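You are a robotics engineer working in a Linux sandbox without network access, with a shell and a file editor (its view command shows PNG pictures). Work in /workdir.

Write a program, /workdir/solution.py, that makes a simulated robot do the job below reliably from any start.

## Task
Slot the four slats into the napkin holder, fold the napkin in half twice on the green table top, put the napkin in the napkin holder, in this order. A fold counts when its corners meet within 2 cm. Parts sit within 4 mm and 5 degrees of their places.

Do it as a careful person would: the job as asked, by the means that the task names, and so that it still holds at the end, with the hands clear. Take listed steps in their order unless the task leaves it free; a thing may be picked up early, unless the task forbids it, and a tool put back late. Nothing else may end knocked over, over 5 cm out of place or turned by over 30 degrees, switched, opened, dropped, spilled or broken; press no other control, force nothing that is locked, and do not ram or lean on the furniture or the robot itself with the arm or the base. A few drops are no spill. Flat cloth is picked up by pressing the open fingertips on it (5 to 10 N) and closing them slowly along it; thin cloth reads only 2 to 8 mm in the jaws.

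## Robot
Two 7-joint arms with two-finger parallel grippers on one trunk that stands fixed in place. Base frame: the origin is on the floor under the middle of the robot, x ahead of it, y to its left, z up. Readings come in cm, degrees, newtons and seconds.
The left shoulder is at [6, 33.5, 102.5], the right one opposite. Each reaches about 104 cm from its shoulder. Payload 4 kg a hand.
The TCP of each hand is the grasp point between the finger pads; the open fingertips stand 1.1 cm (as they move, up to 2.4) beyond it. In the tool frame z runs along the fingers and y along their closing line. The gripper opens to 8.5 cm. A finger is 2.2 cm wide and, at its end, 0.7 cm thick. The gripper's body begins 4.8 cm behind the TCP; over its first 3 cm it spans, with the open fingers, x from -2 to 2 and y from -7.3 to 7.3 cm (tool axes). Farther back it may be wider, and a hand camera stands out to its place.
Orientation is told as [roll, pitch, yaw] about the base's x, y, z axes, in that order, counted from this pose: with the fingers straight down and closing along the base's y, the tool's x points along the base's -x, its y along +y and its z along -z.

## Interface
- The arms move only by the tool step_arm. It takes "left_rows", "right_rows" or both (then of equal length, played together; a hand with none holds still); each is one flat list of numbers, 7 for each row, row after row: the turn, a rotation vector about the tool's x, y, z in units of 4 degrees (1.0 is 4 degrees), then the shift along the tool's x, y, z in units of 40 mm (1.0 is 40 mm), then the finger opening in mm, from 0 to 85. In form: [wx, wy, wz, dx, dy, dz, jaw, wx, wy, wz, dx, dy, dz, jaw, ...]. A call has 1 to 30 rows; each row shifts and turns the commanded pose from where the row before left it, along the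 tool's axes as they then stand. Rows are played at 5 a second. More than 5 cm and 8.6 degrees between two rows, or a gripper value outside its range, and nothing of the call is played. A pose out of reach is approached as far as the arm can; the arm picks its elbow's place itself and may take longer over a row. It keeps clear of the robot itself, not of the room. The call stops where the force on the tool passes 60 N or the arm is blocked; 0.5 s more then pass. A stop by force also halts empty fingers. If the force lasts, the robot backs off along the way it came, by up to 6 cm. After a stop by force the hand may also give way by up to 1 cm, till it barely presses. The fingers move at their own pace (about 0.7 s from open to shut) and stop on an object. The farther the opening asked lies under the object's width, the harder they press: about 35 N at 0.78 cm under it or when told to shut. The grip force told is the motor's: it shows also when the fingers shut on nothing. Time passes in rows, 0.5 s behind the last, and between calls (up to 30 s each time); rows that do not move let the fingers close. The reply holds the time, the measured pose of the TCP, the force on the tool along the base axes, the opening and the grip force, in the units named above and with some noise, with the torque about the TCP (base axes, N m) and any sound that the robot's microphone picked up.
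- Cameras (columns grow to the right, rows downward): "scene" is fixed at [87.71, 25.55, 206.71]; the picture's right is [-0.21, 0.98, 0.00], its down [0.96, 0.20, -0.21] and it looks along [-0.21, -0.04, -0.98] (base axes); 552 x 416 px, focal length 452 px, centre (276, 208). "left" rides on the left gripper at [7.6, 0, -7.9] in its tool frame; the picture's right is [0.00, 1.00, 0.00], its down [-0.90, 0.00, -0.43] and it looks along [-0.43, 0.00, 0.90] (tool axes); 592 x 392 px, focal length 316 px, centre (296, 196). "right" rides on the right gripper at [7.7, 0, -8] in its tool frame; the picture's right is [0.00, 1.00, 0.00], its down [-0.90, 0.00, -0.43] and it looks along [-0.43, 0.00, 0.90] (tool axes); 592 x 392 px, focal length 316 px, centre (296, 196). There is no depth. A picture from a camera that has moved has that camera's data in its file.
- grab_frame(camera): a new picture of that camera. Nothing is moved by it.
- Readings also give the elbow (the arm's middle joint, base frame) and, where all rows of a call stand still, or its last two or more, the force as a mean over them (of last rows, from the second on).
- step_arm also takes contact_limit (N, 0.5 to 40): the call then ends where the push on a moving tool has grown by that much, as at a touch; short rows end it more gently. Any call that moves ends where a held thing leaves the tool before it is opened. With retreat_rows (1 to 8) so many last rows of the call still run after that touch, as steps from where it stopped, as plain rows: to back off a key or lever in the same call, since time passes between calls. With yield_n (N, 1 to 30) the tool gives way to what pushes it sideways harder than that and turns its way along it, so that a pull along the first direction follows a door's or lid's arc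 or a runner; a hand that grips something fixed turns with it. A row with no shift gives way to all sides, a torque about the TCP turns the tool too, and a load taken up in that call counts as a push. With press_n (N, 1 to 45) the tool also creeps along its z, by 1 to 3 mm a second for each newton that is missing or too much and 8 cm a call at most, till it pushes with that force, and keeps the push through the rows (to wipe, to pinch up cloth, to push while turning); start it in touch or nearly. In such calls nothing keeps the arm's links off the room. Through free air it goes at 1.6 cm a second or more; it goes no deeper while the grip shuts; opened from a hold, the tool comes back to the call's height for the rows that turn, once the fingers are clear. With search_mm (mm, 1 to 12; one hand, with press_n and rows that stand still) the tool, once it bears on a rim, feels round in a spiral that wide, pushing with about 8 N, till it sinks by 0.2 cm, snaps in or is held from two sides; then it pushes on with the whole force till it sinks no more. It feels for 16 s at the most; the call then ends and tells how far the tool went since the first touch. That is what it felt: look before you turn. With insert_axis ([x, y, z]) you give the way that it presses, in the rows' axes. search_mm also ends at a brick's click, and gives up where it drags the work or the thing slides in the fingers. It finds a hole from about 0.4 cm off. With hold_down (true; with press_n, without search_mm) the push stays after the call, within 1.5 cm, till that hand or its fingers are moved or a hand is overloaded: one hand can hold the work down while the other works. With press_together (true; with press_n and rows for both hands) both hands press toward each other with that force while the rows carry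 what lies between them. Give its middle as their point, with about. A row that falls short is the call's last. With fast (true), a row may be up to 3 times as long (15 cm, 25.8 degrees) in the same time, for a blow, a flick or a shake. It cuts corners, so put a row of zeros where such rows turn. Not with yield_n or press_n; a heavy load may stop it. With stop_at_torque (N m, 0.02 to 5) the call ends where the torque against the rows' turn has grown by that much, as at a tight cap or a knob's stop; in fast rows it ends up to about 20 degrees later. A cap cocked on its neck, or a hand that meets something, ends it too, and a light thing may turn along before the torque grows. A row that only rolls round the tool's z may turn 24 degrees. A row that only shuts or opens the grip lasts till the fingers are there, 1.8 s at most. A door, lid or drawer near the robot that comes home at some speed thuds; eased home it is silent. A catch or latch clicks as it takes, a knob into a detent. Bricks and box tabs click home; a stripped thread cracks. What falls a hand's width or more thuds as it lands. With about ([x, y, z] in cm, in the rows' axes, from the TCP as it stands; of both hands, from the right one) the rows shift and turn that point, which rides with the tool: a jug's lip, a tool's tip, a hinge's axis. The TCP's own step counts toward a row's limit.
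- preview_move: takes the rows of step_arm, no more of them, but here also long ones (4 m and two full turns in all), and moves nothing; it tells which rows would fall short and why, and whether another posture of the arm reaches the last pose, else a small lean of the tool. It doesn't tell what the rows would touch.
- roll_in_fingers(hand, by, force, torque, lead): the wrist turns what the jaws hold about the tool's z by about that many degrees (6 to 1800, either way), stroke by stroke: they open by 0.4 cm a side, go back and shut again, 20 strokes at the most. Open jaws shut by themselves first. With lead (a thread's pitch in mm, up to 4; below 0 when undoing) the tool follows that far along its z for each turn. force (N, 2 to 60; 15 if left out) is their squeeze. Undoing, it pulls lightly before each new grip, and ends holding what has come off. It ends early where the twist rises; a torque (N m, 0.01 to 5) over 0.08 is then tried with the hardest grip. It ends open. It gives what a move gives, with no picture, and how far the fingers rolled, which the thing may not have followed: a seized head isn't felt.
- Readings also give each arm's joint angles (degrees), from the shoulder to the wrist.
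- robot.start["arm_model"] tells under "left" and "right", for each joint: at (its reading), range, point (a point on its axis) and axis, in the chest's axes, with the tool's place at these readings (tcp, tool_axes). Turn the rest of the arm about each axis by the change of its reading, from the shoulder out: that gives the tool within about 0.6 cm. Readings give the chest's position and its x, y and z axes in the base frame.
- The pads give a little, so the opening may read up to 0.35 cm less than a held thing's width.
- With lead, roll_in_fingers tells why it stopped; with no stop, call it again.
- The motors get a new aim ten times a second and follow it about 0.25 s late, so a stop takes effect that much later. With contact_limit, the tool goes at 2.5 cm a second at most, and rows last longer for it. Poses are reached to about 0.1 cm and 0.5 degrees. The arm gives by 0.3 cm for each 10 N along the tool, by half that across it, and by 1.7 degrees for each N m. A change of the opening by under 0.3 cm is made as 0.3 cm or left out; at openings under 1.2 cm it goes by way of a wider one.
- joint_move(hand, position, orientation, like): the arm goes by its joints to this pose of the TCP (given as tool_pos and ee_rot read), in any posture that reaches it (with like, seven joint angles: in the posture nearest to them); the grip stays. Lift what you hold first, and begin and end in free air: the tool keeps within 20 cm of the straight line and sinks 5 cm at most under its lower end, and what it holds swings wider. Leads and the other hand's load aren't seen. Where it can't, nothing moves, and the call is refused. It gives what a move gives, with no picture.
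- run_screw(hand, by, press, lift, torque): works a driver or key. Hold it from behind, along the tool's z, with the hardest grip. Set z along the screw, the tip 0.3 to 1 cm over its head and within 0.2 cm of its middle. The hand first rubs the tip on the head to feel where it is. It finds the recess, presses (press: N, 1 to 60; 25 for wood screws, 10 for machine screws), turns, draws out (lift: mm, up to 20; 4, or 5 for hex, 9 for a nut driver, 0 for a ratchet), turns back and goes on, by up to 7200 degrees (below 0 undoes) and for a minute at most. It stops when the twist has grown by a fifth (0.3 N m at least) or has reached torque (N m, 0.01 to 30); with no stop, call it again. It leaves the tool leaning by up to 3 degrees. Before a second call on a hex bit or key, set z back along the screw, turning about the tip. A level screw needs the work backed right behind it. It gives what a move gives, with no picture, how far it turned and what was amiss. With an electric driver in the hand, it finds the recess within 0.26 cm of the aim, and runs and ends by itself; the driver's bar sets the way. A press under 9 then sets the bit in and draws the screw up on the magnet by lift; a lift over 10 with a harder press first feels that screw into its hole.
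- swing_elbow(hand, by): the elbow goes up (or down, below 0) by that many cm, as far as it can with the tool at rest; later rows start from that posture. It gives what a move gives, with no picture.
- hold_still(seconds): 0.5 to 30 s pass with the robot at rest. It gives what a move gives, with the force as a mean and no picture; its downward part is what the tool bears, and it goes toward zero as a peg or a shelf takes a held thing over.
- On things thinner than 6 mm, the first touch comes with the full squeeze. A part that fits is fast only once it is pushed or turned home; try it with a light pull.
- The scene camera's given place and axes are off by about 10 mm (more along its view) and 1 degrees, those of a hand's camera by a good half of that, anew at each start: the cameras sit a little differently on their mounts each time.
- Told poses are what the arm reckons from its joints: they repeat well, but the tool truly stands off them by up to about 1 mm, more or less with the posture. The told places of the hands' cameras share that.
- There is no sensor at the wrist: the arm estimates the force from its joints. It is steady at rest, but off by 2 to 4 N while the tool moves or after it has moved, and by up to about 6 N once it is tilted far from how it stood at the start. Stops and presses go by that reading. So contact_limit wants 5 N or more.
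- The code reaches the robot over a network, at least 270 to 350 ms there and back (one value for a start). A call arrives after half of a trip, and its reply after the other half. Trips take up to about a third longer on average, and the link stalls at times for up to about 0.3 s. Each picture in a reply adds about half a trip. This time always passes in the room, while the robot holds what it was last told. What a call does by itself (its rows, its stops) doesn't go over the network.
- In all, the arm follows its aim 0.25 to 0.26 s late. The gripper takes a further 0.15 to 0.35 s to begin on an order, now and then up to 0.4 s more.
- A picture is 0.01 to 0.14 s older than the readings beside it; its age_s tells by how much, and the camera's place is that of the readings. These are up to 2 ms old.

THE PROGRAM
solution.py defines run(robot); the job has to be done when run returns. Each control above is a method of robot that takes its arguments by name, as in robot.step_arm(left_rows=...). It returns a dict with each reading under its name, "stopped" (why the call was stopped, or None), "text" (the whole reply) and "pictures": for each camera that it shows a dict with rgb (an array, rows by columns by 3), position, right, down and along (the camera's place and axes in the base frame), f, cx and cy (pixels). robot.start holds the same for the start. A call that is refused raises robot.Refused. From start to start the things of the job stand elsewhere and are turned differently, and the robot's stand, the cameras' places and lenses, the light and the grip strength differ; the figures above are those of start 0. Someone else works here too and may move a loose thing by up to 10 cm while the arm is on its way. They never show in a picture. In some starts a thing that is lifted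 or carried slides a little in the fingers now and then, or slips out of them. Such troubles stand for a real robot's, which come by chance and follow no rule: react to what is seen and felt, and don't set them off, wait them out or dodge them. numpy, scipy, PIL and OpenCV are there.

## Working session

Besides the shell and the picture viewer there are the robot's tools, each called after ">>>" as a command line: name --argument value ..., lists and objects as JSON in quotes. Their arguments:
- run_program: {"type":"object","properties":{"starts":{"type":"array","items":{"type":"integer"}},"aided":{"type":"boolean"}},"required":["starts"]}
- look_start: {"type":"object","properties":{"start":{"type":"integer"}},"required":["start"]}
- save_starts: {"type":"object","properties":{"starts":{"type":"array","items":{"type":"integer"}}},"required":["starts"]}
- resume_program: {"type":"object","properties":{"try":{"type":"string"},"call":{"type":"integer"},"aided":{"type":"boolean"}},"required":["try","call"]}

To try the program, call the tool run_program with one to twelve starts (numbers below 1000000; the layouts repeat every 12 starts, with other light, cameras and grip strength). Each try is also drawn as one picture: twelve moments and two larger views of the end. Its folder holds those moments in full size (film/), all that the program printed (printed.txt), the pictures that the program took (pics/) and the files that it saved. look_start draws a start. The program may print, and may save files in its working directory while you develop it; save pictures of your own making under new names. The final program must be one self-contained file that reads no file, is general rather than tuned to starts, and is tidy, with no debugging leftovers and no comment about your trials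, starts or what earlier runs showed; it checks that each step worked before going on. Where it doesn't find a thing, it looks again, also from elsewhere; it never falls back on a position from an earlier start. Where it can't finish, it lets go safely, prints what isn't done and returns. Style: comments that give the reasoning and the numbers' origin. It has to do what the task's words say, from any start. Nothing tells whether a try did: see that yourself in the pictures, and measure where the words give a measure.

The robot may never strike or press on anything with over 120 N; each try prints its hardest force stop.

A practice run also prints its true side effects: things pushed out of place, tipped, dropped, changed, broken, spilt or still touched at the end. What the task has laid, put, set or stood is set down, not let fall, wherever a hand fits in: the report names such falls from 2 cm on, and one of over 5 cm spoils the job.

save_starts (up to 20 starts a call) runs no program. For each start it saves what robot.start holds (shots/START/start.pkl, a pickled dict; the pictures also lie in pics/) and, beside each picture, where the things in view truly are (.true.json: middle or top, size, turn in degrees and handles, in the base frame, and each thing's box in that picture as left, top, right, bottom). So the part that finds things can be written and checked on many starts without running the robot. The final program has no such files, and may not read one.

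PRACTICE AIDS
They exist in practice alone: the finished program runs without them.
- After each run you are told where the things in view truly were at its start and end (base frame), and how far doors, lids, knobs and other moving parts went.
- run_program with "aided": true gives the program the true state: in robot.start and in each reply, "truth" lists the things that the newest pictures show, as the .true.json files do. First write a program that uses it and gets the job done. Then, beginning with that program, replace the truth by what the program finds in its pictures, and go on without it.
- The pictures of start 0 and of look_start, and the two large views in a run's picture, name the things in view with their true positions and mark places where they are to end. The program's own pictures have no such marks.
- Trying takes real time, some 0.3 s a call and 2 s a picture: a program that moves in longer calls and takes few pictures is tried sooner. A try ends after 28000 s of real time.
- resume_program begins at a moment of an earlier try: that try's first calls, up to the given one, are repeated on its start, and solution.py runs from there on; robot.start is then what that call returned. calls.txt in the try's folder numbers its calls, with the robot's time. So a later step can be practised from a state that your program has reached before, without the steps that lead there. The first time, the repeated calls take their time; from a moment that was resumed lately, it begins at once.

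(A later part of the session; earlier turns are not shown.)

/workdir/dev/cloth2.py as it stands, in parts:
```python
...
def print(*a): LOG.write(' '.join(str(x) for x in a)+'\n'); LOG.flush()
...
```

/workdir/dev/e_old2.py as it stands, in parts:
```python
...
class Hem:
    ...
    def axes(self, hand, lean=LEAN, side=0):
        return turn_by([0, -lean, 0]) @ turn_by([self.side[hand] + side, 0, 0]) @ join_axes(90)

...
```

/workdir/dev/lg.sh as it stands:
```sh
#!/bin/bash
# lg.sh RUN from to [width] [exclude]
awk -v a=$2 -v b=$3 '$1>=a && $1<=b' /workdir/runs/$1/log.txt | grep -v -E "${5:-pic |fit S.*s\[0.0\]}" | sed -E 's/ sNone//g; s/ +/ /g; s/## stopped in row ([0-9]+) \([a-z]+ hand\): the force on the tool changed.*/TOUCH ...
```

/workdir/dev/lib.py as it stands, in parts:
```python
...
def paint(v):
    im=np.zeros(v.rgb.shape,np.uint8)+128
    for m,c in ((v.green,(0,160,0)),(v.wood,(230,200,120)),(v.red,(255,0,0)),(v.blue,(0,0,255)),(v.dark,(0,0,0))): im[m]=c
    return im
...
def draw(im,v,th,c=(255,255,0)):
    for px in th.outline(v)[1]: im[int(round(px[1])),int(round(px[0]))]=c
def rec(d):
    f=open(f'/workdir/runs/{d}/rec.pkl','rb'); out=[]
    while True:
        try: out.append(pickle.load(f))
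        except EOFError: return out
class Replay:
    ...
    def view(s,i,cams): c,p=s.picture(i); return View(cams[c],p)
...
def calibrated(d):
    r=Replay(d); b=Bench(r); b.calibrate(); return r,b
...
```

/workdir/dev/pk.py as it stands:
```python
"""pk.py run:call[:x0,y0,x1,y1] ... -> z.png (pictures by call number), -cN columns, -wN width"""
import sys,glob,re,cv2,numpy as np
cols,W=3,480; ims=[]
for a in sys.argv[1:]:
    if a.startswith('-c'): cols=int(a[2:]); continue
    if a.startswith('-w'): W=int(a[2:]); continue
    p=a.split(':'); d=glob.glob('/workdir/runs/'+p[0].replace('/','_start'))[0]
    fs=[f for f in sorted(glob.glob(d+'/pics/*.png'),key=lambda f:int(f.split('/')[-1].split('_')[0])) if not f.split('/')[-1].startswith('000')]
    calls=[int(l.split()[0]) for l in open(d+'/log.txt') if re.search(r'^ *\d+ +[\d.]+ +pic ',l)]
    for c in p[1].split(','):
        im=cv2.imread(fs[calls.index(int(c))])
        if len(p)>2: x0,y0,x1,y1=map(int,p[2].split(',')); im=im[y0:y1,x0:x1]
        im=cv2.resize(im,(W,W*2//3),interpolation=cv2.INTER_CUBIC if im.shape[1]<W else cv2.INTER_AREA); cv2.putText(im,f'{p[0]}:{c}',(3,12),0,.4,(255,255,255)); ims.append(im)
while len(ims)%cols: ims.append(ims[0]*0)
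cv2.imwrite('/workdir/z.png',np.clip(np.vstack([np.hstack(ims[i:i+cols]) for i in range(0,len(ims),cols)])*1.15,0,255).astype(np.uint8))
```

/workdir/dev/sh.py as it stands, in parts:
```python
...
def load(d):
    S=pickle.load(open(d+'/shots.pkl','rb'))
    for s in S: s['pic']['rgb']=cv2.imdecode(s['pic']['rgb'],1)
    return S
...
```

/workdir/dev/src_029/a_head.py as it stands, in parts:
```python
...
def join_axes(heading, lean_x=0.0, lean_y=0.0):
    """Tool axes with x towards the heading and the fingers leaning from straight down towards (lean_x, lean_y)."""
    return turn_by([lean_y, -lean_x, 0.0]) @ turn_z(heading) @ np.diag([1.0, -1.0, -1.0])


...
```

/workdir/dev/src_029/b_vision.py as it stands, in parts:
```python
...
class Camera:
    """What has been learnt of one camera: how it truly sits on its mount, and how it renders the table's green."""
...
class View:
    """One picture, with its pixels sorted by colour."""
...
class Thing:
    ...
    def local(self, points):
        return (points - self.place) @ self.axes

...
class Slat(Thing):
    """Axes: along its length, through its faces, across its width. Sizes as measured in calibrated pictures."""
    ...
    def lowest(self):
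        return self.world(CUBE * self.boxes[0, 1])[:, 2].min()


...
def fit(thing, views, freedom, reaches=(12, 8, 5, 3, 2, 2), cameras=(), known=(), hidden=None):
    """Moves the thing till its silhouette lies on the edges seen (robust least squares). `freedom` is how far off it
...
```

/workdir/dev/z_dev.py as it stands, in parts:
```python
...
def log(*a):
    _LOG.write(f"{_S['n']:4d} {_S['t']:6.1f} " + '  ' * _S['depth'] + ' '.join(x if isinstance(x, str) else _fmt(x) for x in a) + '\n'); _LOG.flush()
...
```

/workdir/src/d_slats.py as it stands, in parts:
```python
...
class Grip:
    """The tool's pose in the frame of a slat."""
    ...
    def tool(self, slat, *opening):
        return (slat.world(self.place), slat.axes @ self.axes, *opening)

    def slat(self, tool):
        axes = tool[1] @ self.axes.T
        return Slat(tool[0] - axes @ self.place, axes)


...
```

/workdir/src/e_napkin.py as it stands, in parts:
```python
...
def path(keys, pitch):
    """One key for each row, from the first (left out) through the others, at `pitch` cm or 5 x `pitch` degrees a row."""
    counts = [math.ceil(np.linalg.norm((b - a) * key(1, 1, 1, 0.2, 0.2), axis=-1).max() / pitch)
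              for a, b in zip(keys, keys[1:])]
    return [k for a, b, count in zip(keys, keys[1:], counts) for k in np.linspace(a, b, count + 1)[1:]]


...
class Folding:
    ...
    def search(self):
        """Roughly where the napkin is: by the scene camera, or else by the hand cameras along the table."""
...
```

```bash
cd /workdir; cat > /tmp/nap2.py <<'E'
import glob,re,json,sys,numpy as np
for d in sorted(glob.glob('/workdir/runs/'+sys.argv[1]+'/log.txt')):
    P=None; last=''
    for l in open(d):
        if re.search(r'> (fold|search |arrange|to_rim|survey)',l): break
        m=re.search(r'N(\[\[.*?\]\]) top([\d.]+)',l)
        if 'slipped' in l or 'DROP' in l: print(d.split('/')[-2],l[:50].strip())
        if m:
            N=np.array(json.loads(m[1]))
            if P is not None and np.abs(N-P).max()>0.5: print(d.split('/')[-2],last,'->',l[:11],(N-P)[:,:2].round(1).tolist(),m[2])
            P=N; last=l[:11]
E
python /tmp/nap2.py '02[09]_*'; dev/lg.sh 029_start24 55 66 260 xxx| grep -E "pic|mv"| cut -c1-260;  dev/lg.sh 029_start33 144 156 260 xxx| grep -E "pic|mv"| cut -c1-260
```

```text
020_start24 54  127.5       !! Mishap the slat slipped out [
020_start24 77  180.4       DROP 4 11
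020_start24 79  184.8       !! Mishap the slat slipped out [
020_start24 103  237.7       DROP 17 23
020_start24 105  244.4       !! Mishap the slat slipped out [
020_start24 132  309.3         !! Mishap the slat slipped out
020_start26 52  117.9       DROP 15 17
020_start26 54  125.2       !! Mishap the slat slipped out [
020_start26 77  176.1       DROP 1 2
020_start26 79  179.4       !! Mishap the slat slipped out [
020_start26 132  289.8       DROP 11 22
020_start26 134  295.1       !! Mishap the slat slipped out [
020_start28 276  596.0       DROP 7 11
020_start28 278  600.5       !! Mishap the slat slipped out [
020_start29 52  118.5       DROP 24 26
020_start29 54  126.8       !! Mishap the slat slipped out [
020_start29 91  218.2         DROP 15 17
020_start29 93  225.9         !! Mishap the slat slipped out
020_start29 146  337.6       DROP 15 26
020_start29 148  344.3       !! Mishap the slat slipped out [
020_start29 172  400.4       DROP 30 32
020_start29 175  410.9       !! Mishap the slat slipped out [
029_start24 55  130.4       !! Mishap the slat slipped out [
029_start24   49  116.8 ->   59  139.3 [[3.6, -9.8], [-0.1, 0.3], [0.0, 1.6], [-8.3, -15.8]] 77.7
029_start31 56  133.3       !! Mishap the slat slipped out [
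029_start31  114  256.5 ->  125  282.5 [[0.0, -0.2], [3.1, 0.8], [-0.1, 0.6], [0.2, 0.6]] 75.9
029_start31  141  322.5 ->  148  335.2 [[0.0, 0.0], [-1.2, -0.8], [0.4, 0.0], [0.0, 0.0]] 75.3
029_start33 145  294.0       !! Mishap the slat slipped out [
029_start33  203  414.5 ->  211  434.2 [[0.7, -1.1], [2.1, -0.6], [2.0, 0.5], [0.7, 0.4]] 74.2
029_start33  224  461.7 ->  232  483.5 [[0.4, -0.5], [1.4, -0.8], [1.2, 0.2], [0.4, 0.2]] 74.3
029_start33  244  509.0 ->  252  529.3 [[1.1, -1.0], [2.1, -0.7], [2.2, 0.3], [1.0, 0.2]] 74.3
029_start33  264  555.8 ->  272  576.4 [[0.9, -0.7], [2.2, -0.6], [1.8, 0.5], [0.8, 0.4]] 74.5
029_start35 111  246.2     !! Mishap the slat slipped out [ne
 56 133.4 mv 11 l[38.99,55.47,99.69][50,0,0] F[0.6,-1.6,-0.8] w8.52 j[-10,67,-4]
 57 137.9 mv 14 r[64.39,-7.66,100.52][-54,15,-21] F[-0.6,2.0,-1.5] w8.52 j[-17,84,-71]
 59 139.3 pic right na[66.6,-10.3,76.1]-163.0/0 si[63.5,17.2,74.6]163.0/88 si[62.8,54.8,76.6]-126.0/0 si[65.5,52.7,76.6]-126.0/0 si[68.3,50.7,76.6]-126.0/0 N[[54.5,32.6,74.1],[49.9,10.5,74.1],[82.2,10.1,74.1],[74.9,25.0,74.1]] top77.7 sl[64.2,53.7,74.9]-126.0/
 60 139.3 pic scene na[66.6,-10.3,76.1]-163.0/0 si[63.5,17.2,74.6]163.0/88 si[62.8,54.8,76.6]-126.0/0 si[65.5,52.7,76.6]-126.0/0 si[68.3,50.7,76.6]-126.0/0 N[[54.5,32.6,74.1],[49.9,10.5,74.1],[82.2,10.1,74.1],[74.9,25.0,74.1]] top77.7 sl[64.2,53.7,74.9]-126.0/
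 61 145.1 mv 14 r[38.97,-55.4,99.35][-50,0,0] F[0.4,-0.6,1.0] w8.52 j[-18,69,4]
 62 151.1 mv 25 l[58.31,8.46,94.23][-136,7,11] F[-3.0,0.2,1.0] w8.52 j[21,74,95]
 64 152.5 pic left na[66.6,-10.3,76.1]-163.0/0 si[63.5,17.2,74.6]163.0/88 si[62.8,54.8,76.6]-126.0/0 si[65.5,52.7,76.6]-126.0/0 si[68.3,50.7,76.6]-126.0/0 N[[54.5,32.6,74.1],[49.9,10.5,74.1],[82.2,10.1,74.1],[74.9,25.0,74.1]] top77.7
 65 160.2 mv 30 l[62.92,24.38,94.26][81,0,-11] F[-1.6,-1.7,0.0] w8.52 j[-31,76,-67]
 66 161.6 mv 3 l[63.38,25.94,94.32][103,0,-13] F[0.7,0.9,0.4] w8.52 j[-36,79,-84]
 144 292.2 mv 19 l[67.31,44.1,85.94][82,2,25] F[-0.4,-0.4,1.1] w0.0 j[-14,60,-70] ## stopped in row 7 (left hand): the held thing left the tool; the commanded pose is now the measured one
 146 296.6 mv 9 l[38.99,55.5,99.53][50,0,0] F[0.6,1.4,0.6] w8.52 j[-10,67,-4]
 147 300.3 mv 14 r[69.76,-9.25,100.59][-42,19,-17] F[1.9,2.2,1.4] w8.52 j[-16,79,-58]
 149 301.6 pic right na[72.3,-11.6,76.1]-162.0/0 si[69.2,-1.7,77.0]-162.0/0 si[62.5,-14.8,77.0]108.0/0 si[82.3,-8.4,77.0]108.0/0 si[69.7,46.2,75.5]-93.0/92 N[[53.8,41.9,74.1],[53.6,9.5,74.1],[85.9,8.6,74.1],[86.1,41.0,74.1]] top74.1 sl[62.7,58.6,74.9]-74.0/0
 150 301.6 pic scene na[72.3,-11.6,76.1]-162.0/0 si[69.2,-1.7,77.0]-162.0/0 si[62.5,-14.8,77.0]108.0/0 si[82.3,-8.4,77.0]108.0/0 si[69.7,46.2,75.5]-93.0/92 N[[53.8,41.9,74.1],[53.6,9.5,74.1],[85.9,8.6,74.1],[86.1,41.0,74.1]] top74.1 sl[62.7,58.6,74.9]-74.0/0
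 151 306.4 mv 14 r[39.06,-55.46,99.48][-50,0,0] F[1.5,2.4,-1.4] w8.52 j[-18,70,3]
 152 311.6 mv 22 l[67.82,36.68,94.27][-108,1,13] F[-0.6,-0.1,0.5] w8.52 j[15,78,102]
 154 312.9 pic left na[72.3,-11.6,76.1]-162.0/0 si[69.2,-1.7,77.0]-162.0/0 si[62.5,-14.8,77.0]108.0/0 si[82.3,-8.4,77.0]108.0/0 si[69.7,46.2,75.5]-93.0/92 N[[53.8,41.9,74.1],[53.6,9.5,74.1],[85.9,8.6,74.1],[86.1,41.0,74.1]] top74.1 sl[62.7,58.6,74.9]-74.0/0
 155 320.1 mv 30 l[64.37,52.85,94.35][109,5,-9] F[0.6,1.7,1.0] w8.52 j[-36,82,-69]
 156 321.5 mv 3 l[64.08,54.43,94.37][131,6,-11] F[1.0,0.1,0.6] w8.52 j[-41,85,-87]
```

```bash
cd /workdir; dev/lg.sh 029_start33 156 300 200 "pic |fit |mv|close_on|> find_slats|inspect|loose|> carry|< take|< handle|> handle" ; echo;  dev/lg.sh 029_start31 56 150 200 "pic |fit |mv|close_on|> find_slats|inspect|loose|> carry|< take|< handle|> handle"
```

```text
 161 327.3 < find_slats [S[69.72, 46.15, 75.48] y86.7 p5.7 r90.0 s[0.99, 0.98, 0.99]]
 162 327.3 > turn_up left G[5.5, 2.01, 0.0][0.0, 0.0, -90.0] S[69.72, 46.15, 75.48] y86.7 p5.7 r90.0 5.60 [S[66.25, 9.58, 76.03] y30.0 p0.0 r0.0, S[66.25, 9.58, 76.03] y-150.0 p0.0 r0.0, S[94.22, -10.
 162 327.3 > take left G[5.5, 2.01, 0.0][0.0, 0.0, -90.0] S[69.72, 46.15, 75.48] y86.7 p5.7 r90.0 5.60
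 180 368.8 > stand right G[0.22, -0.0, 2.04][0.0, 30.5, 0.0] S[70.25, 13.58, 76.03] y0.0 p0.0 r0.0
 192 391.8 @@ swing_elbow {hand:right, by:15} 
 202 414.5 < find_slats [S[70.81, 13.58, 75.89] y179.9 p0.0 r0.0 s[0.6, 0.82, 1.0]]
 203 414.5 > shift S[70.81, 13.58, 75.89] y179.9 p0.0 r0.0 [H[72.26, -11.52, 75.03] y17.90 s[0.89]]
 223 461.7 < find_slats [S[73.14, 13.62, 75.91] y-179.9 p0.2 r-180.0 s[0.6, 1.0, 1.0]]
 224 461.7 > shift S[73.14, 13.62, 75.91] y-179.9 p0.2 r0.0 [H[72.28, -11.45, 75.03] y17.88 s[0.96]]
 243 509.0 < find_slats [S[75.69, 13.84, 75.93] y-179.4 p0.1 r180.0 s[0.6, 0.98, 1.0]]
 244 509.0 > shift S[75.69, 13.84, 75.93] y-179.4 p0.1 r-0.0 [H[72.25, -11.47, 75.03] y17.89 s[0.97]]
 263 555.8 < find_slats [S[78.29, 14.11, 75.89] y-179.4 p-0.0 r-0.0 s[0.6, 0.67, 1.0]]
 264 555.8 > shift S[78.29, 14.11, 75.89] y-179.4 p-0.0 r-0.0 [H[72.28, -11.47, 75.03] y17.88 s[0.94]]
 283 600.7 < find_slats [S[80.69, 14.33, 75.88] y-179.3 p-0.1 r-0.0 s[0.6, 0.6, 1.0]]
 284 600.7 > take left G[0.2, 0.0, 2.0][0.0, 30.0, 0.0] S[80.69, 14.33, 75.88] y0.7 p0.1 r0.0 2.00
 291 615.5 > stand left G[0.23, 0.0, 2.01][0.0, 30.2, 0.0] S[62.25, 13.59, 76.03] y60.0 p0.0 r0.0

 56 133.3 !! Mishap the slat slipped out [handle:933, seat:1020, carry:1011, check_held:996]
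 56 133.3 > let_go
 72 172.0 < find_slats [S[72.12, 19.26, 75.87] y136.1 p0.1 r-180.0 s[0.62, 1.0, 1.0]]
 72 172.0 > take left G[0.2, 0.0, 2.0][0.0, 30.0, 0.0] S[72.12, 19.26, 75.87] y-43.9 p-0.1 r-0.0 2.00
 79 187.8 > seat left G[0.24, -0.0, 2.01][0.0, 30.1, 0.0] 1 -1
 101 228.9 < find_slats [S[70.17, 53.76, 76.51] y82.9 p0.7 r-0.0 s[0.9, 0.5, 0.98], S[73.62, 53.33, 76.27] y82.8 p-0.1 r-0.0 s[0.76, 0.58, 0.99], S[66.74, 54.19, 76.39] y-97.0 p-0.4 r-180.0 s[0.72, 0.
 101 228.9 > take left G[0.2, 0.0, 2.0][0.0, 30.0, 0.0] S[66.74, 54.19, 76.39] y-97.0 p-0.4 r0.0 2.00
 109 248.7 > seat left G[0.21, 0.0, 2.03][0.0, 30.3, 0.0] 2 1
 112 254.8 !! Mishap the holder is no longer where it was [run:837, next_slat:864, handle:933, seat:1028]
 112 254.8 > let_go
 113 256.5 > set_down left
 114 256.5 > stand left G[0.21, 0.0, 2.03][0.0, 30.3, 0.0] S[62.08, 13.4, 75.97] y-120.0 p0.0 r0.0
 122 276.4 @@ swing_elbow {hand:left, by:15} 
 137 311.1 < find_slats [S[62.18, 13.57, 75.85] y-119.9 p-0.6 r-0.0 s[0.79, 0.92, 0.99]]
 137 311.1 > take left G[0.2, 0.0, 2.0][0.0, 30.0, 0.0] S[62.18, 13.57, 75.85] y-119.9 p-0.6 r-0.0 2.00
 145 331.3 > seat left G[0.18, -0.0, 1.99][0.0, 29.9, 0.0] 2 1
```

```bash
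cd /workdir; dev/lg.sh 029_start31 110 126 200 "pic |inspect|loose"; python dev/pk.py -c3 -w560 029/31:111,114,126,131,136,147 2>&1 | tail -1; grep -E "pic" runs/029_start31/log.txt | awk '$1>105 && $1<160 {printf "%s:%s ",$1,$4}'
```

```text
 110 253.5 mv 19 l[64.25,-9.25,84.88][-104,-7,-29] F[0.1,0.1,-1.8] w0.94 j[-37,72,92]
 112 254.8 fit S[64.33, -8.76, 82.72] y-104.1 p-0.4 r-0.3 s[0.55] d [-0.23, 0.02, -0.09]
 112 254.8 fit H[74.38, -11.59, 74.97] y-14.05 s[0.16] d [-0.0, -0.01, 0.0]
 112 254.8 !! Mishap the holder is no longer where it was [run:837, next_slat:864, handle:933, seat:1028]
 112 254.8 > let_go
 113 256.5 mv 1 l[64.13,-9.24,85.92][-104,-7,-29] F[1.4,0.7,-1.1] w0.86 j[-36,73,92]
 113 256.5 > set_down left
 114 256.5 > stand left G[0.21, 0.0, 2.03][0.0, 30.3, 0.0] S[62.08, 13.4, 75.97] y-120.0 p0.0 r0.0
 114 256.5 > carry left G[0.21, 0.0, 2.03][0.0, 30.3, 0.0] S[62.08, 13.4, 82.97] y-120.0 p0.0 r0.0
 115 260.4 mv 8 l[62.04,13.17,84.87][-120,-15,-26] F[0.8,1.4,-0.2] w0.86 j[-31,81,125]
 116 261.9 mv 3 l[61.96,13.21,80.34][-120,-15,-26] F[1.1,0.4,2.5] w0.86 j[-32,76,128]
 117 263.7 mv 7 l[62.04,13.12,79.68][-120,-15,-26] F[1.8,0.3,1.7] w0.86 j[-32,76,128] contact_limit=8 TOUCH5
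 118 265.8 mv 3 l[62.0,13.24,79.68][-120,-15,-26] F[2.5,-0.3,1.1] w2.41 j[-32,76,128]
 119 267.0 mv 2 l[61.99,13.29,83.73][-120,-15,-26] F[1.9,0.8,-0.1] w2.41 j[-31,80,126]
 120 268.5 mv 3 l[62.03,13.26,89.66][-120,-15,-26] F[1.6,0.6,0.4] w6.01 j[-30,86,122]
 121 274.6 mv 26 l[38.89,55.49,99.58][50,0,0] F[1.0,-0.2,0.7] w8.5 j[-22,71,8]
 122 276.4 @@ swing_elbow {hand:left, by:15} 
 123 281.2 mv 15 r[71.75,-9.35,100.58][-42,19,-17] F[0.3,0.3,-0.4] w8.53 j[-15,82,-59]
 125 282.5 fit H[75.02, -11.53, 74.97] y-17.91 s[0.95] d [0.61, 0.22, 0.0]
 125 282.5 fit S[84.97, -14.74, 76.97] y72.1 p0.0 r0.0 s[0.0] d [0.0, 0.0, 0.0]
 125 282.5 fit S[78.23, -1.57, 76.97] y162.1 p0.0 r0.0 s[0.84] d [0.01, -0.01, 0.0]
 125 282.5 fit S[65.08, -8.31, 76.97] y-107.9 p0.0 r0.0 s[0.0] d [0.0, 0.0, 0.0]
 125 282.5 fit S[71.81, -21.47, 76.97] y-17.9 p0.0 r0.0 s[0.0] d [0.0, 0.0, 0.0]
 125 282.5 fit H[75.03, -11.53, 74.97] y-17.94 s[0.97] d [0.0, 0.0, 0.0]
ValueError: 111 is not in list
112:left 114:scene 125:right 126:scene 130:left 134:left 137:left 141:left 148:left 156:left 157:scene 
```

```bash
cd /workdir; grep -E "pic" runs/029_start31/log.txt | awk '$1>70 && $1<160' | sed -E 's/^ *([0-9]+) +([0-9.]+) +pic ([a-z]+).*(na\[[^ ]*).*/\1 \2 \3 \4/' | cut -c1-60 | tr '\n' ';'; echo; dev/lg.sh 029_start31 102 110 200 "pic |inspect|loose"; python dev/pk.py -c3 -w560 029/31:112,114,126,130,137,157 2>&1 | tail -1
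```

```text
72 172.0 left na[74.7,-11.8,76.1]75.0/0;75 178.9 left na[74.7,-11.8,76.1]75.0/0;82 191.9 left na[74.7,-11.8,76.1]75.0/0;90 207.1 left na[74.5,-11.6,76.1]76.0/0;91 207.1 scene na[74.5,-11.6,76.1]76.0/0;94 213.6 left na[74.5,-11.6,76.1]76.0/0;98 223.9 left na[74.5,-11.6,76.1]76.0/0;101 228.9 left na[74.5,-11.6,76.1]76.0/0;105 240.2 left na[74.5,-11.6,76.1]76.0/0;112 254.8 left na[75.3,-12.0,76.1]74.0/0;114 256.5 scene na[75.3,-12.0,76.1]74.0/0;125 282.5 right na[75.2,-11.5,76.1]72.0/0;126 282.5 scene na[75.2,-11.5,76.1]72.0/0;130 295.9 left na[75.2,-11.5,76.1]72.0/0;134 306.2 left na[75.2,-11.5,76.1]72.0/0;137 311.1 left na[75.2,-11.5,76.1]72.0/0;141 322.5 left na[75.2,-11.5,76.1]72.0/0;148 335.2 left na[75.2,-11.5,76.1]72.0/0;156 351.7 left na[75.1,-11.4,76.1]72.0/0;157 351.7 scene na[75.1,-11.4,76.1]72.0/0;
 102 237.7 mv 30 l[66.81,53.84,85.26][-91,-3,-28] F[2.6,1.8,-0.3] w6.52 j[-33,104,120]
 103 238.9 mv 1 l[66.65,53.92,84.8][-97,-3,-29] F[1.9,0.7,0.6] w6.52 j[-33,106,126]
 105 240.2 fit S[66.85, 54.2, 76.41] y-97.3 p-0.4 r-0.1 s[0.79] d [-0.03, 0.1, 0.02]
 106 242.5 mv 4 l[66.85,53.95,82.09][-97,-4,-29] F[1.3,1.1,1.1] w1.94 j[-33,105,126]
 107 244.8 mv 5 l[66.86,53.98,78.42][-97,-4,-30] F[1.7,0.5,0.0] w1.94 j[-32,100,129] contact_limit=9
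 108 247.0 mv 3 l[66.85,53.98,78.44][-97,-4,-30] F[1.6,0.9,0.0] w0.86 j[-32,100,129]
 108 247.0 < close_on G[0.21, 0.0, 2.03][0.0, 30.3, 0.0]
 109 248.7 mv 4 l[66.76,53.95,85.01][-97,-4,-30] F[1.0,1.1,-1.6] w0.86 j[-32,107,125]
 109 248.7 < take G[0.21, 0.0, 2.03][0.0, 30.3, 0.0]
 109 248.7 > seat left G[0.21, 0.0, 2.03][0.0, 30.3, 0.0] 2 1
 109 248.7 > carry left G[0.21, 0.0, 2.03][0.0, 30.3, 0.0] S[64.24, -9.05, 82.97] y-104.0 p0.0 r0.0
 110 253.5 mv 19 l[64.25,-9.25,84.88][-104,-7,-29] F[0.1,0.1,-1.8] w0.94 j[-37,72,92]
```

View /workdir/z.png

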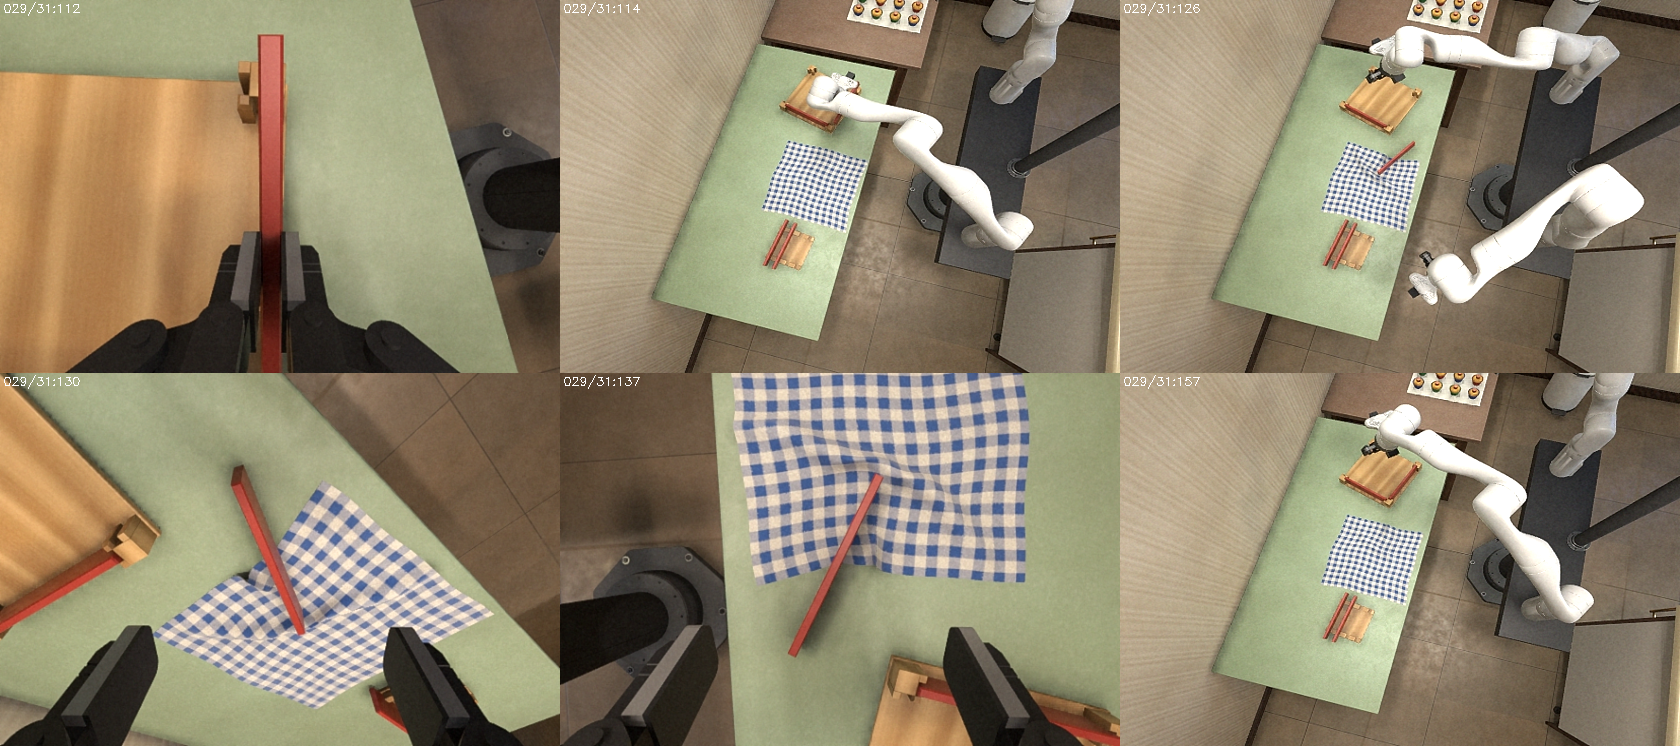

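```bash
cd /workdir; grep -E "^ *(112|114) .*pic" runs/029_start31/log.txt | sed 's/N\[\[.*top[0-9.]*//' | cut -c1-260; python - <<'E'
import sys; sys.path.insert(0,'/workdir/dev')
from lib import *
R=rec('029_start31')
for i in (112,114):
    for t in R[i][2]['truth']:
        if t['name']=='side slat': print(i,{k:v for k,v in t.items() if k not in('name','box')})
E
grep -h -A1 -E "fit S.* d " runs/029_*/log.txt | grep -B1 "fit H" | grep "fit S" | grep -v "p0.0 r0.0" | sed -E 's/.* (p[-0-9.]+ r[-0-9.]+ s\[[0-9.]+\] d .*)/\1/' | tr '\n' ';'
```

```text
 112  254.8     pic left na[75.3,-12.0,76.1]74.0/0 si[78.1,-2.0,77.0]-16.0/0 si[64.2,-9.2,81.0]-104.0/15 si[70.2,53.7,76.6]-97.0/0 si[73.6,53.3,76.6]-97.0/0 
 114  256.5     pic scene na[75.3,-12.0,76.1]74.0/0 si[78.1,-2.0,77.0]-16.0/0 si[64.1,-9.2,82.2]-104.0/15 si[70.2,53.7,76.6]-97.0/0 si[73.6,53.3,76.6]-97.0/0 
112 {'centre': [78.1, -2.0, 77.0], 'size': [19.3, 0.9, 4.0], 'yaw': -16.0, 'tilt': 0, 'foot_top_z': [75.0, 79.0]}
112 {'centre': [64.2, -9.2, 81.0], 'size': [19.3, 0.9, 4.0], 'yaw': -104.0, 'tilt': 15, 'foot_top_z': [76.6, 85.5]}
112 {'centre': [70.2, 53.7, 76.6], 'size': [19.3, 0.9, 4.0], 'yaw': -97.0, 'tilt': 0, 'foot_top_z': [74.6, 78.6]}
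112 {'centre': [73.6, 53.3, 76.6], 'size': [19.3, 0.9, 4.0], 'yaw': -97.0, 'tilt': 0, 'foot_top_z': [74.6, 78.6]}
114 {'centre': [78.1, -2.0, 77.0], 'size': [19.3, 0.9, 4.0], 'yaw': -16.0, 'tilt': 0, 'foot_top_z': [75.0, 79.0]}
114 {'centre': [64.1, -9.2, 82.2], 'size': [19.3, 0.9, 4.0], 'yaw': -104.0, 'tilt': 15, 'foot_top_z': [77.7, 86.6]}
114 {'centre': [70.2, 53.7, 76.6], 'size': [19.3, 0.9, 4.0], 'yaw': -97.0, 'tilt': 0, 'foot_top_z': [74.6, 78.6]}
114 {'centre': [73.6, 53.3, 76.6], 'size': [19.3, 0.9, 4.0], 'yaw': -97.0, 'tilt': 0, 'foot_top_z': [74.6, 78.6]}
p0.2 r-0.3 s[0.69] d [-0.05, 0.01, 0.1];p0.4 r-0.0 s[0.78] d [-0.05, -0.0, 0.0];p0.1 r-0.1 s[0.75] d [-0.05, 0.0, 0.05];p0.4 r0.1 s[0.75] d [-0.06, 0.0, 0.08];p0.1 r0.2 s[0.72] d [-0.05, 0.0, 0.0];p0.1 r0.2 s[0.73] d [-0.07, -0.01, 0.11];p0.3 r0.1 s[0.76] d [0.13, -0.0, 0.1];p0.2 r-0.1 s[0.67] d [0.02, -0.0, 0.02];p-0.0 r-0.0 s[0.7] d [0.01, -0.01, 0.06];p-0.3 r0.3 s[0.7] d [0.02, -0.0, -0.04];p-0.4 r0.0 s[0.73] d [0.0, -0.01, 0.05];p0.0 r0.1 s[0.69] d [0.01, -0.0, 0.06];p0.1 r0.1 s[0.69] d [0.02, -0.01, -0.02];p0.2 r0.1 s[0.65] d [-0.16, -0.0, 0.03];p-0.0 r-0.2 s[0.7] d [-0.04, -0.0, 0.02];p-0.2 r-0.1 s[0.67] d [-0.05, 0.0, 0.04];p0.0 r-0.2 s[0.69] d [-0.04, 0.0, -0.04];p0.1 r0.1 s[0.67] d [-0.01, 0.01, 0.11];p0.0 r0.1 s[0.69] d [0.05, 0.0, -0.03];p-0.1 r0.0 s[0.69] d [0.02, -0.0, 0.02];p0.2 r-0.0 s[0.71] d [0.04, 0.01, -0.0];p0.1 r0.3 s[0.75] d [0.09, -0.0, 0.03];p0.5 r-0.1 s[0.73] d [0.02, -0.01, 0.07];p0.0 r-0.2 s[0.71] d [-0.04, 0.01, 0.17];p0.4 r0.3 s[0.7] d [0.01, -0.01, 0.08];p-0.2 r0.3 s[0.67] d [-0.07, -0.0, -0.01];p-0.2 r-0.1 s[0.71] d [0.14, 0.01, 0.08];p-0.4 r-0.3 s[0.55] d [-0.23, 0.02, -0.09];p0.2 r-0.1 s[0.69] d [0.05, 0.01, 0.09];p0.3 r-0.3 s[0.42] d [0.05, 0.03, -0.03];p-0.1 r0.0 s[0.49] d [0.04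, 0.02, -0.11];p0.2 r-0.3 s[0.41] d [0.01, 0.02, -0.08];p0.0 r0.2 s[0.65] d [0.19, 0.03, -0.03];p-0.0 r-0.1 s[0.74] d [0.13, -0.01, -0.06];p-0.1 r-0.3 s[0.72] d [0.03, -0.01, 0.03];p0.2 r-0.1 s[0.73] d [0.18, -0.01, 0.01];p-0.2 r-0.1 s[0.67] d [-0.13, 0.0, 0.0];p0.3 r-0.2 s[0.79] d [-0.03, -0.0, 0.04];p0.2 r-0.2 s[0.76] d [0.02, -0.0, 0.02];p0.3 r-0.1 s[0.75] d [-0.04, 0.0, -0.02];p-0.0 r-0.1 s[0.73] d [0.08, 0.01, 0.09];p-0.2 r-0.1 s[0.71] d [0.03, 0.0, -0.08];p0.5 r0.0 s[0.69] d [0.01, 0.01, -0.01];p0.1 r0.1 s[0.65] d [0.02, 0.01, -0.02];
```

```bash
cd /workdir; cat > /tmp/t6.py <<'E'
import sys; sys.path.insert(0,'/workdir/dev')
from lib import *
import pickle
out=[]
for s in range(24,36):
    d=f'029_start{s}'; r,b=calibrated(d); L=open(f'/workdir/runs/{d}/log.txt').read().split('\n')
    for i,l in enumerate(L):
        m=re.search(r'> seat (\w+) G(\[.*?\])(\[.*?\])',l)
        if not m: continue
        g=Grip(json.loads(m[2]),join_axes(*json.loads(m[3])))
        nx=next(k for k in L[i:] if ' pic ' in k or '!!' in k)
        if '!!' in nx: continue
        n=int(nx.split()[0]); v=r.view(n,b.cameras); e=g.slat(v.tool())
        t=min((t for t in r.R[n][2]['truth'] if t['name']=='side slat' and 'centre' in t),key=lambda t:np.linalg.norm(e.place-t['centre']))
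        out.append((s,n,v,e,t))
pickle.dump([(s,n,v.camera.fix,v.camera.green,dict(position=v.told[0],right=v.told[1][:,0],down=v.told[1][:,1],along=v.told[1][:,2],f=v.f,cx=v.centre[0]+.5,cy=v.centre[1]+.5,rgb=v.rgb.astype(np.uint8)),e.place,e.axes,t) for s,n,v,e,t in out],open('/tmp/held.pkl','wb'))
E
python /tmp/t6.py; cat > /tmp/t7.py <<'E'
import sys; sys.path.insert(0,'/workdir/dev')
from lib import *
import pickle
for s,n,fx,gr,p,pl,ax,t in pickle.load(open('/tmp/held.pkl','rb')):
    c=Camera(1,1); c.fix=fx; c.green=gr; v=View(c,p); e=Slat(pl,ax)
    a=fit(e,[v],[0.4,0.1,0.3,0,1,0.3],(14,9,5,3,2)); h=fit(a,[v],[2,0.1,2,0,15,0.5],(5,4,3,3,2))
    pit=lambda q: math.degrees(math.asin(q.axes[2,0]))
    print(s,n,'true',e.local(np.array(t['centre'])).round(1),t['tilt'],'| tight %.2f'%a.support[0],'| loose',e.local(h.place).round(1),'%.1f'%(pit(h)-pit(e)),'%.2f'%h.support[0],'low %.1f'%(h.lowest()-e.lowest()))
E
python /tmp/t7.py
```

```text
24 91 true [0.  0.1 0.1] 0 | tight 0.69 | loose [-0.2  0.   0.3] 0.8 0.65 low 0.2
24 130 true [ 0.1 -0.   0. ] 1 | tight 0.78 | loose [-0.1 -0.  -0.1] 1.0 0.78 low -0.2
24 169 true [-0.1  0.   0.2] 0 | tight 0.73 | loose [-0.1 -0.   0. ] 1.3 0.72 low -0.2
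25 84 true [ 0.1 -0.1  0.1] 0 | tight 0.75 | loose [-0.1  0.   0.2] -0.3 0.78 low 0.3
25 114 true [-0.1 -0.  -0. ] 0 | tight 0.72 | loose [-0.1  0.  -0. ] 0.5 0.69 low -0.1
25 144 true [ 0.2 -0.1  0. ] 0 | tight 0.73 | loose [-0.2  0.   0.4] -1.2 0.73 low 0.2
25 173 true [-0.  -0.   0.3] 0 | tight 0.76 | loose [0.3 0.  0.3] -2.1 0.79 low -0.0
26 55 true [ 0.1 -0.1  0.1] 0 | tight 0.67 | loose [ 0.  -0.   0.2] -1.4 0.72 low 0.0
26 85 true [0.1 0.1 0.2] 0 | tight 0.70 | loose [ 0.  -0.   0.2] -1.3 0.72 low 0.0
26 114 true [0.1 0.  0. ] 1 | tight 0.68 | loose [ 0.1 -0.   0.1] -2.0 0.67 low -0.3
27 56 true [ 0.  -0.   0.1] 1 | tight 0.71 | loose [-0.  -0.   0.2] -1.3 0.73 low 0.0
27 85 true [0.1 0.  0.2] 0 | tight 0.69 | loose [-0.   0.   0.3] -1.5 0.76 low 0.0
27 114 true [0.2 0.  0. ] 0 | tight 0.71 | loose [ 0.  -0.   0.2] -2.1 0.75 low -0.1
27 174 true [-0.2  0.   0.1] 0 | tight 0.65 | loose [-0.2 -0.   0.2] -0.5 0.70 low 0.1
28 57 true [-0.1  0.1  0.2] 0 | tight 0.70 | loose [-0.   0.   0.2] -2.0 0.72 low -0.1
28 88 true [0.1 0.1 0.2] 0 | tight 0.67 | loose [-0.1  0.   0.3] -1.8 0.72 low -0.0
28 118 true [ 0.1  0.  -0. ] 1 | tight 0.69 | loose [-0.   0.   0.2] -2.2 0.72 low -0.2
28 179 true [ 0.1 -0.1  0.1] 0 | tight 0.67 | loose [-0.1  0.   0.4] -1.7 0.70 low 0.1
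29 55 true [ 0.1 -0.   0. ] 0 | tight 0.69 | loose [ 0.1 -0.   0.1] -2.3 0.73 low -0.3
29 85 true [ 0.1 -0.   0. ] 0 | tight 0.69 | loose [ 0.  -0.   0.1] -0.6 0.71 low -0.0
29 114 true [ 0.  -0.   0.1] 0 | tight 0.71 | loose [0.1 0.  0.1] -1.2 0.71 low -0.0
29 144 true [ 0.  -0.   0.2] 0 | tight 0.75 | loose [0.1 0.  0.1] -0.9 0.74 low -0.1
30 56 true [0.1 0.1 0.3] 1 | tight 0.73 | loose [-0.  -0.   0.1] 0.0 0.74 low 0.1
30 85 true [ 0.1 -0.1  0.2] 0 | tight 0.70 | loose [-0.1  0.   0.7] -2.8 0.75 low 0.2
30 115 true [ 0.2  0.  -0. ] 2 | tight 0.70 | loose [-0.1 -0.  -0.1] 2.3 0.74 low -0.5
30 175 true [-0.2  0.   0.2] 1 | tight 0.67 | loose [-0.1  0.  -0. ] 0.2 0.67 low 0.0
31 82 true [ 0.2 -0.1  0.3] 0 | tight 0.71 | loose [0.2 0.  0.3] -2.0 0.77 low -0.0
31 112 true [ 0.2  0.  -1.8] 15 | tight 0.55 | loose [ 0.2 -0.  -1.9] 16.7 0.69 low -4.4
31 148 true [0.1 0.  0.3] 0 | tight 0.69 | loose [0.  0.  0.2] -0.7 0.73 low 0.1
31 177 true [ 0.1 -0.1 -0.1] 2 | tight 0.74 | loose [-0.  0.  0.] -0.5 0.74 low -0.1
32 55 true [ 0.1 -0.   0.2] 1 | tight 0.42 | loose [ 0.4  0.1 -0.3] -2.3 0.49 low -0.6
32 85 true [0.1 0.  0. ] 1 | tight 0.49 | loose [ 0.4  0.1 -0.5] -1.8 0.50 low -0.8
32 114 true [0.1 0.  0.1] 0 | tight 0.41 | loose [ 0.4  0.1 -0.6] -2.3 0.44 low -0.8
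32 144 true [0.  0.  0.2] 0 | tight 0.65 | loose [ 1.   0.1 -0.6] -1.4 0.71 low -0.8
33 56 true [0.2 0.  0.1] 0 | tight 0.74 | loose [ 0.2 -0.   0. ] -2.1 0.74 low -0.3
33 86 true [ 0.1 -0.   0.1] 0 | tight 0.72 | loose [ 0.1 -0.   0.2] -2.0 0.72 low -0.1
33 116 true [0.1 0.  0.1] 0 | tight 0.74 | loose [ 0.5 -0.  -0. ] -1.9 0.72 low -0.3
33 324 true [-0.2 -0.1  0.2] 0 | tight 0.69 | loose [-0.1  0.   0.1] -0.3 0.69 low 0.0
34 56 true [-0.1 -0.   0.3] 0 | tight 0.79 | loose [-0.1 -0.  -0.1] 2.2 0.79 low -0.4
34 85 true [-0.  -0.   0.1] 0 | tight 0.76 | loose [-0.  -0.  -0.1] 1.2 0.74 low -0.3
34 114 true [-0.  0.  0.] 0 | tight 0.75 | loose [-0.   0.  -0.1] 0.7 0.74 low -0.2
34 174 true [ 0.1 -0.1  0.2] 0 | tight 0.73 | loose [0.1 0.  0.3] -1.3 0.71 low 0.1
35 84 true [ 0.2 -0.  -0.5] 3 | tight 0.69 | loose [ 0.1  0.  -0.4] 2.3 0.72 low -0.8
35 137 true [-0.  -0.1  0.1] 0 | tight 0.69 | loose [0.  0.  0.1] -1.3 0.69 low 0.1
35 167 true [ 0.1 -0.  -0.3] 3 | tight 0.65 | loose [ 0.   0.  -0.2] 1.4 0.65 low -0.4
```

```bash
cd /workdir; cat > /tmp/t8.py <<'E'
import sys; sys.path.insert(0,'/workdir/dev')
from lib import *
import pickle
ims=[]
for s,n,fx,gr,p,pl,ax,t in pickle.load(open('/tmp/held.pkl','rb')):
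    if (s,n) not in ((32,55),(32,114),(32,144),(33,56)): continue
    c=Camera(1,1); c.fix=fx; c.green=gr; v=View(c,p); e=Slat(pl,ax)
    a=fit(e,[v],[0.4,0.1,0.3,0,1,0.3],(14,9,5,3,2)); im=p['rgb'].copy(); draw(im,v,a); q=paint(v); draw(q,v,a); print(s,fx,v.f)
    ims+= [im[:,236:356],q[:,236:356]]
cv2.imwrite('z.png',cv2.resize(np.hstack(ims),None,fx=1.8,fy=1.8,interpolation=cv2.INTER_NEAREST)[...,::-1])
E
python /tmp/t8.py
```

```text
32 [ 1.09 -0.31 -0.21  0.13  0.18  0.39] 316.3
32 [ 1.09 -0.31 -0.21  0.13  0.18  0.39] 316.3
32 [ 1.09 -0.31 -0.21  0.13  0.18  0.39] 316.3
33 [-0.5   0.17  0.54  0.04 -0.05 -0.14] 316.3
```

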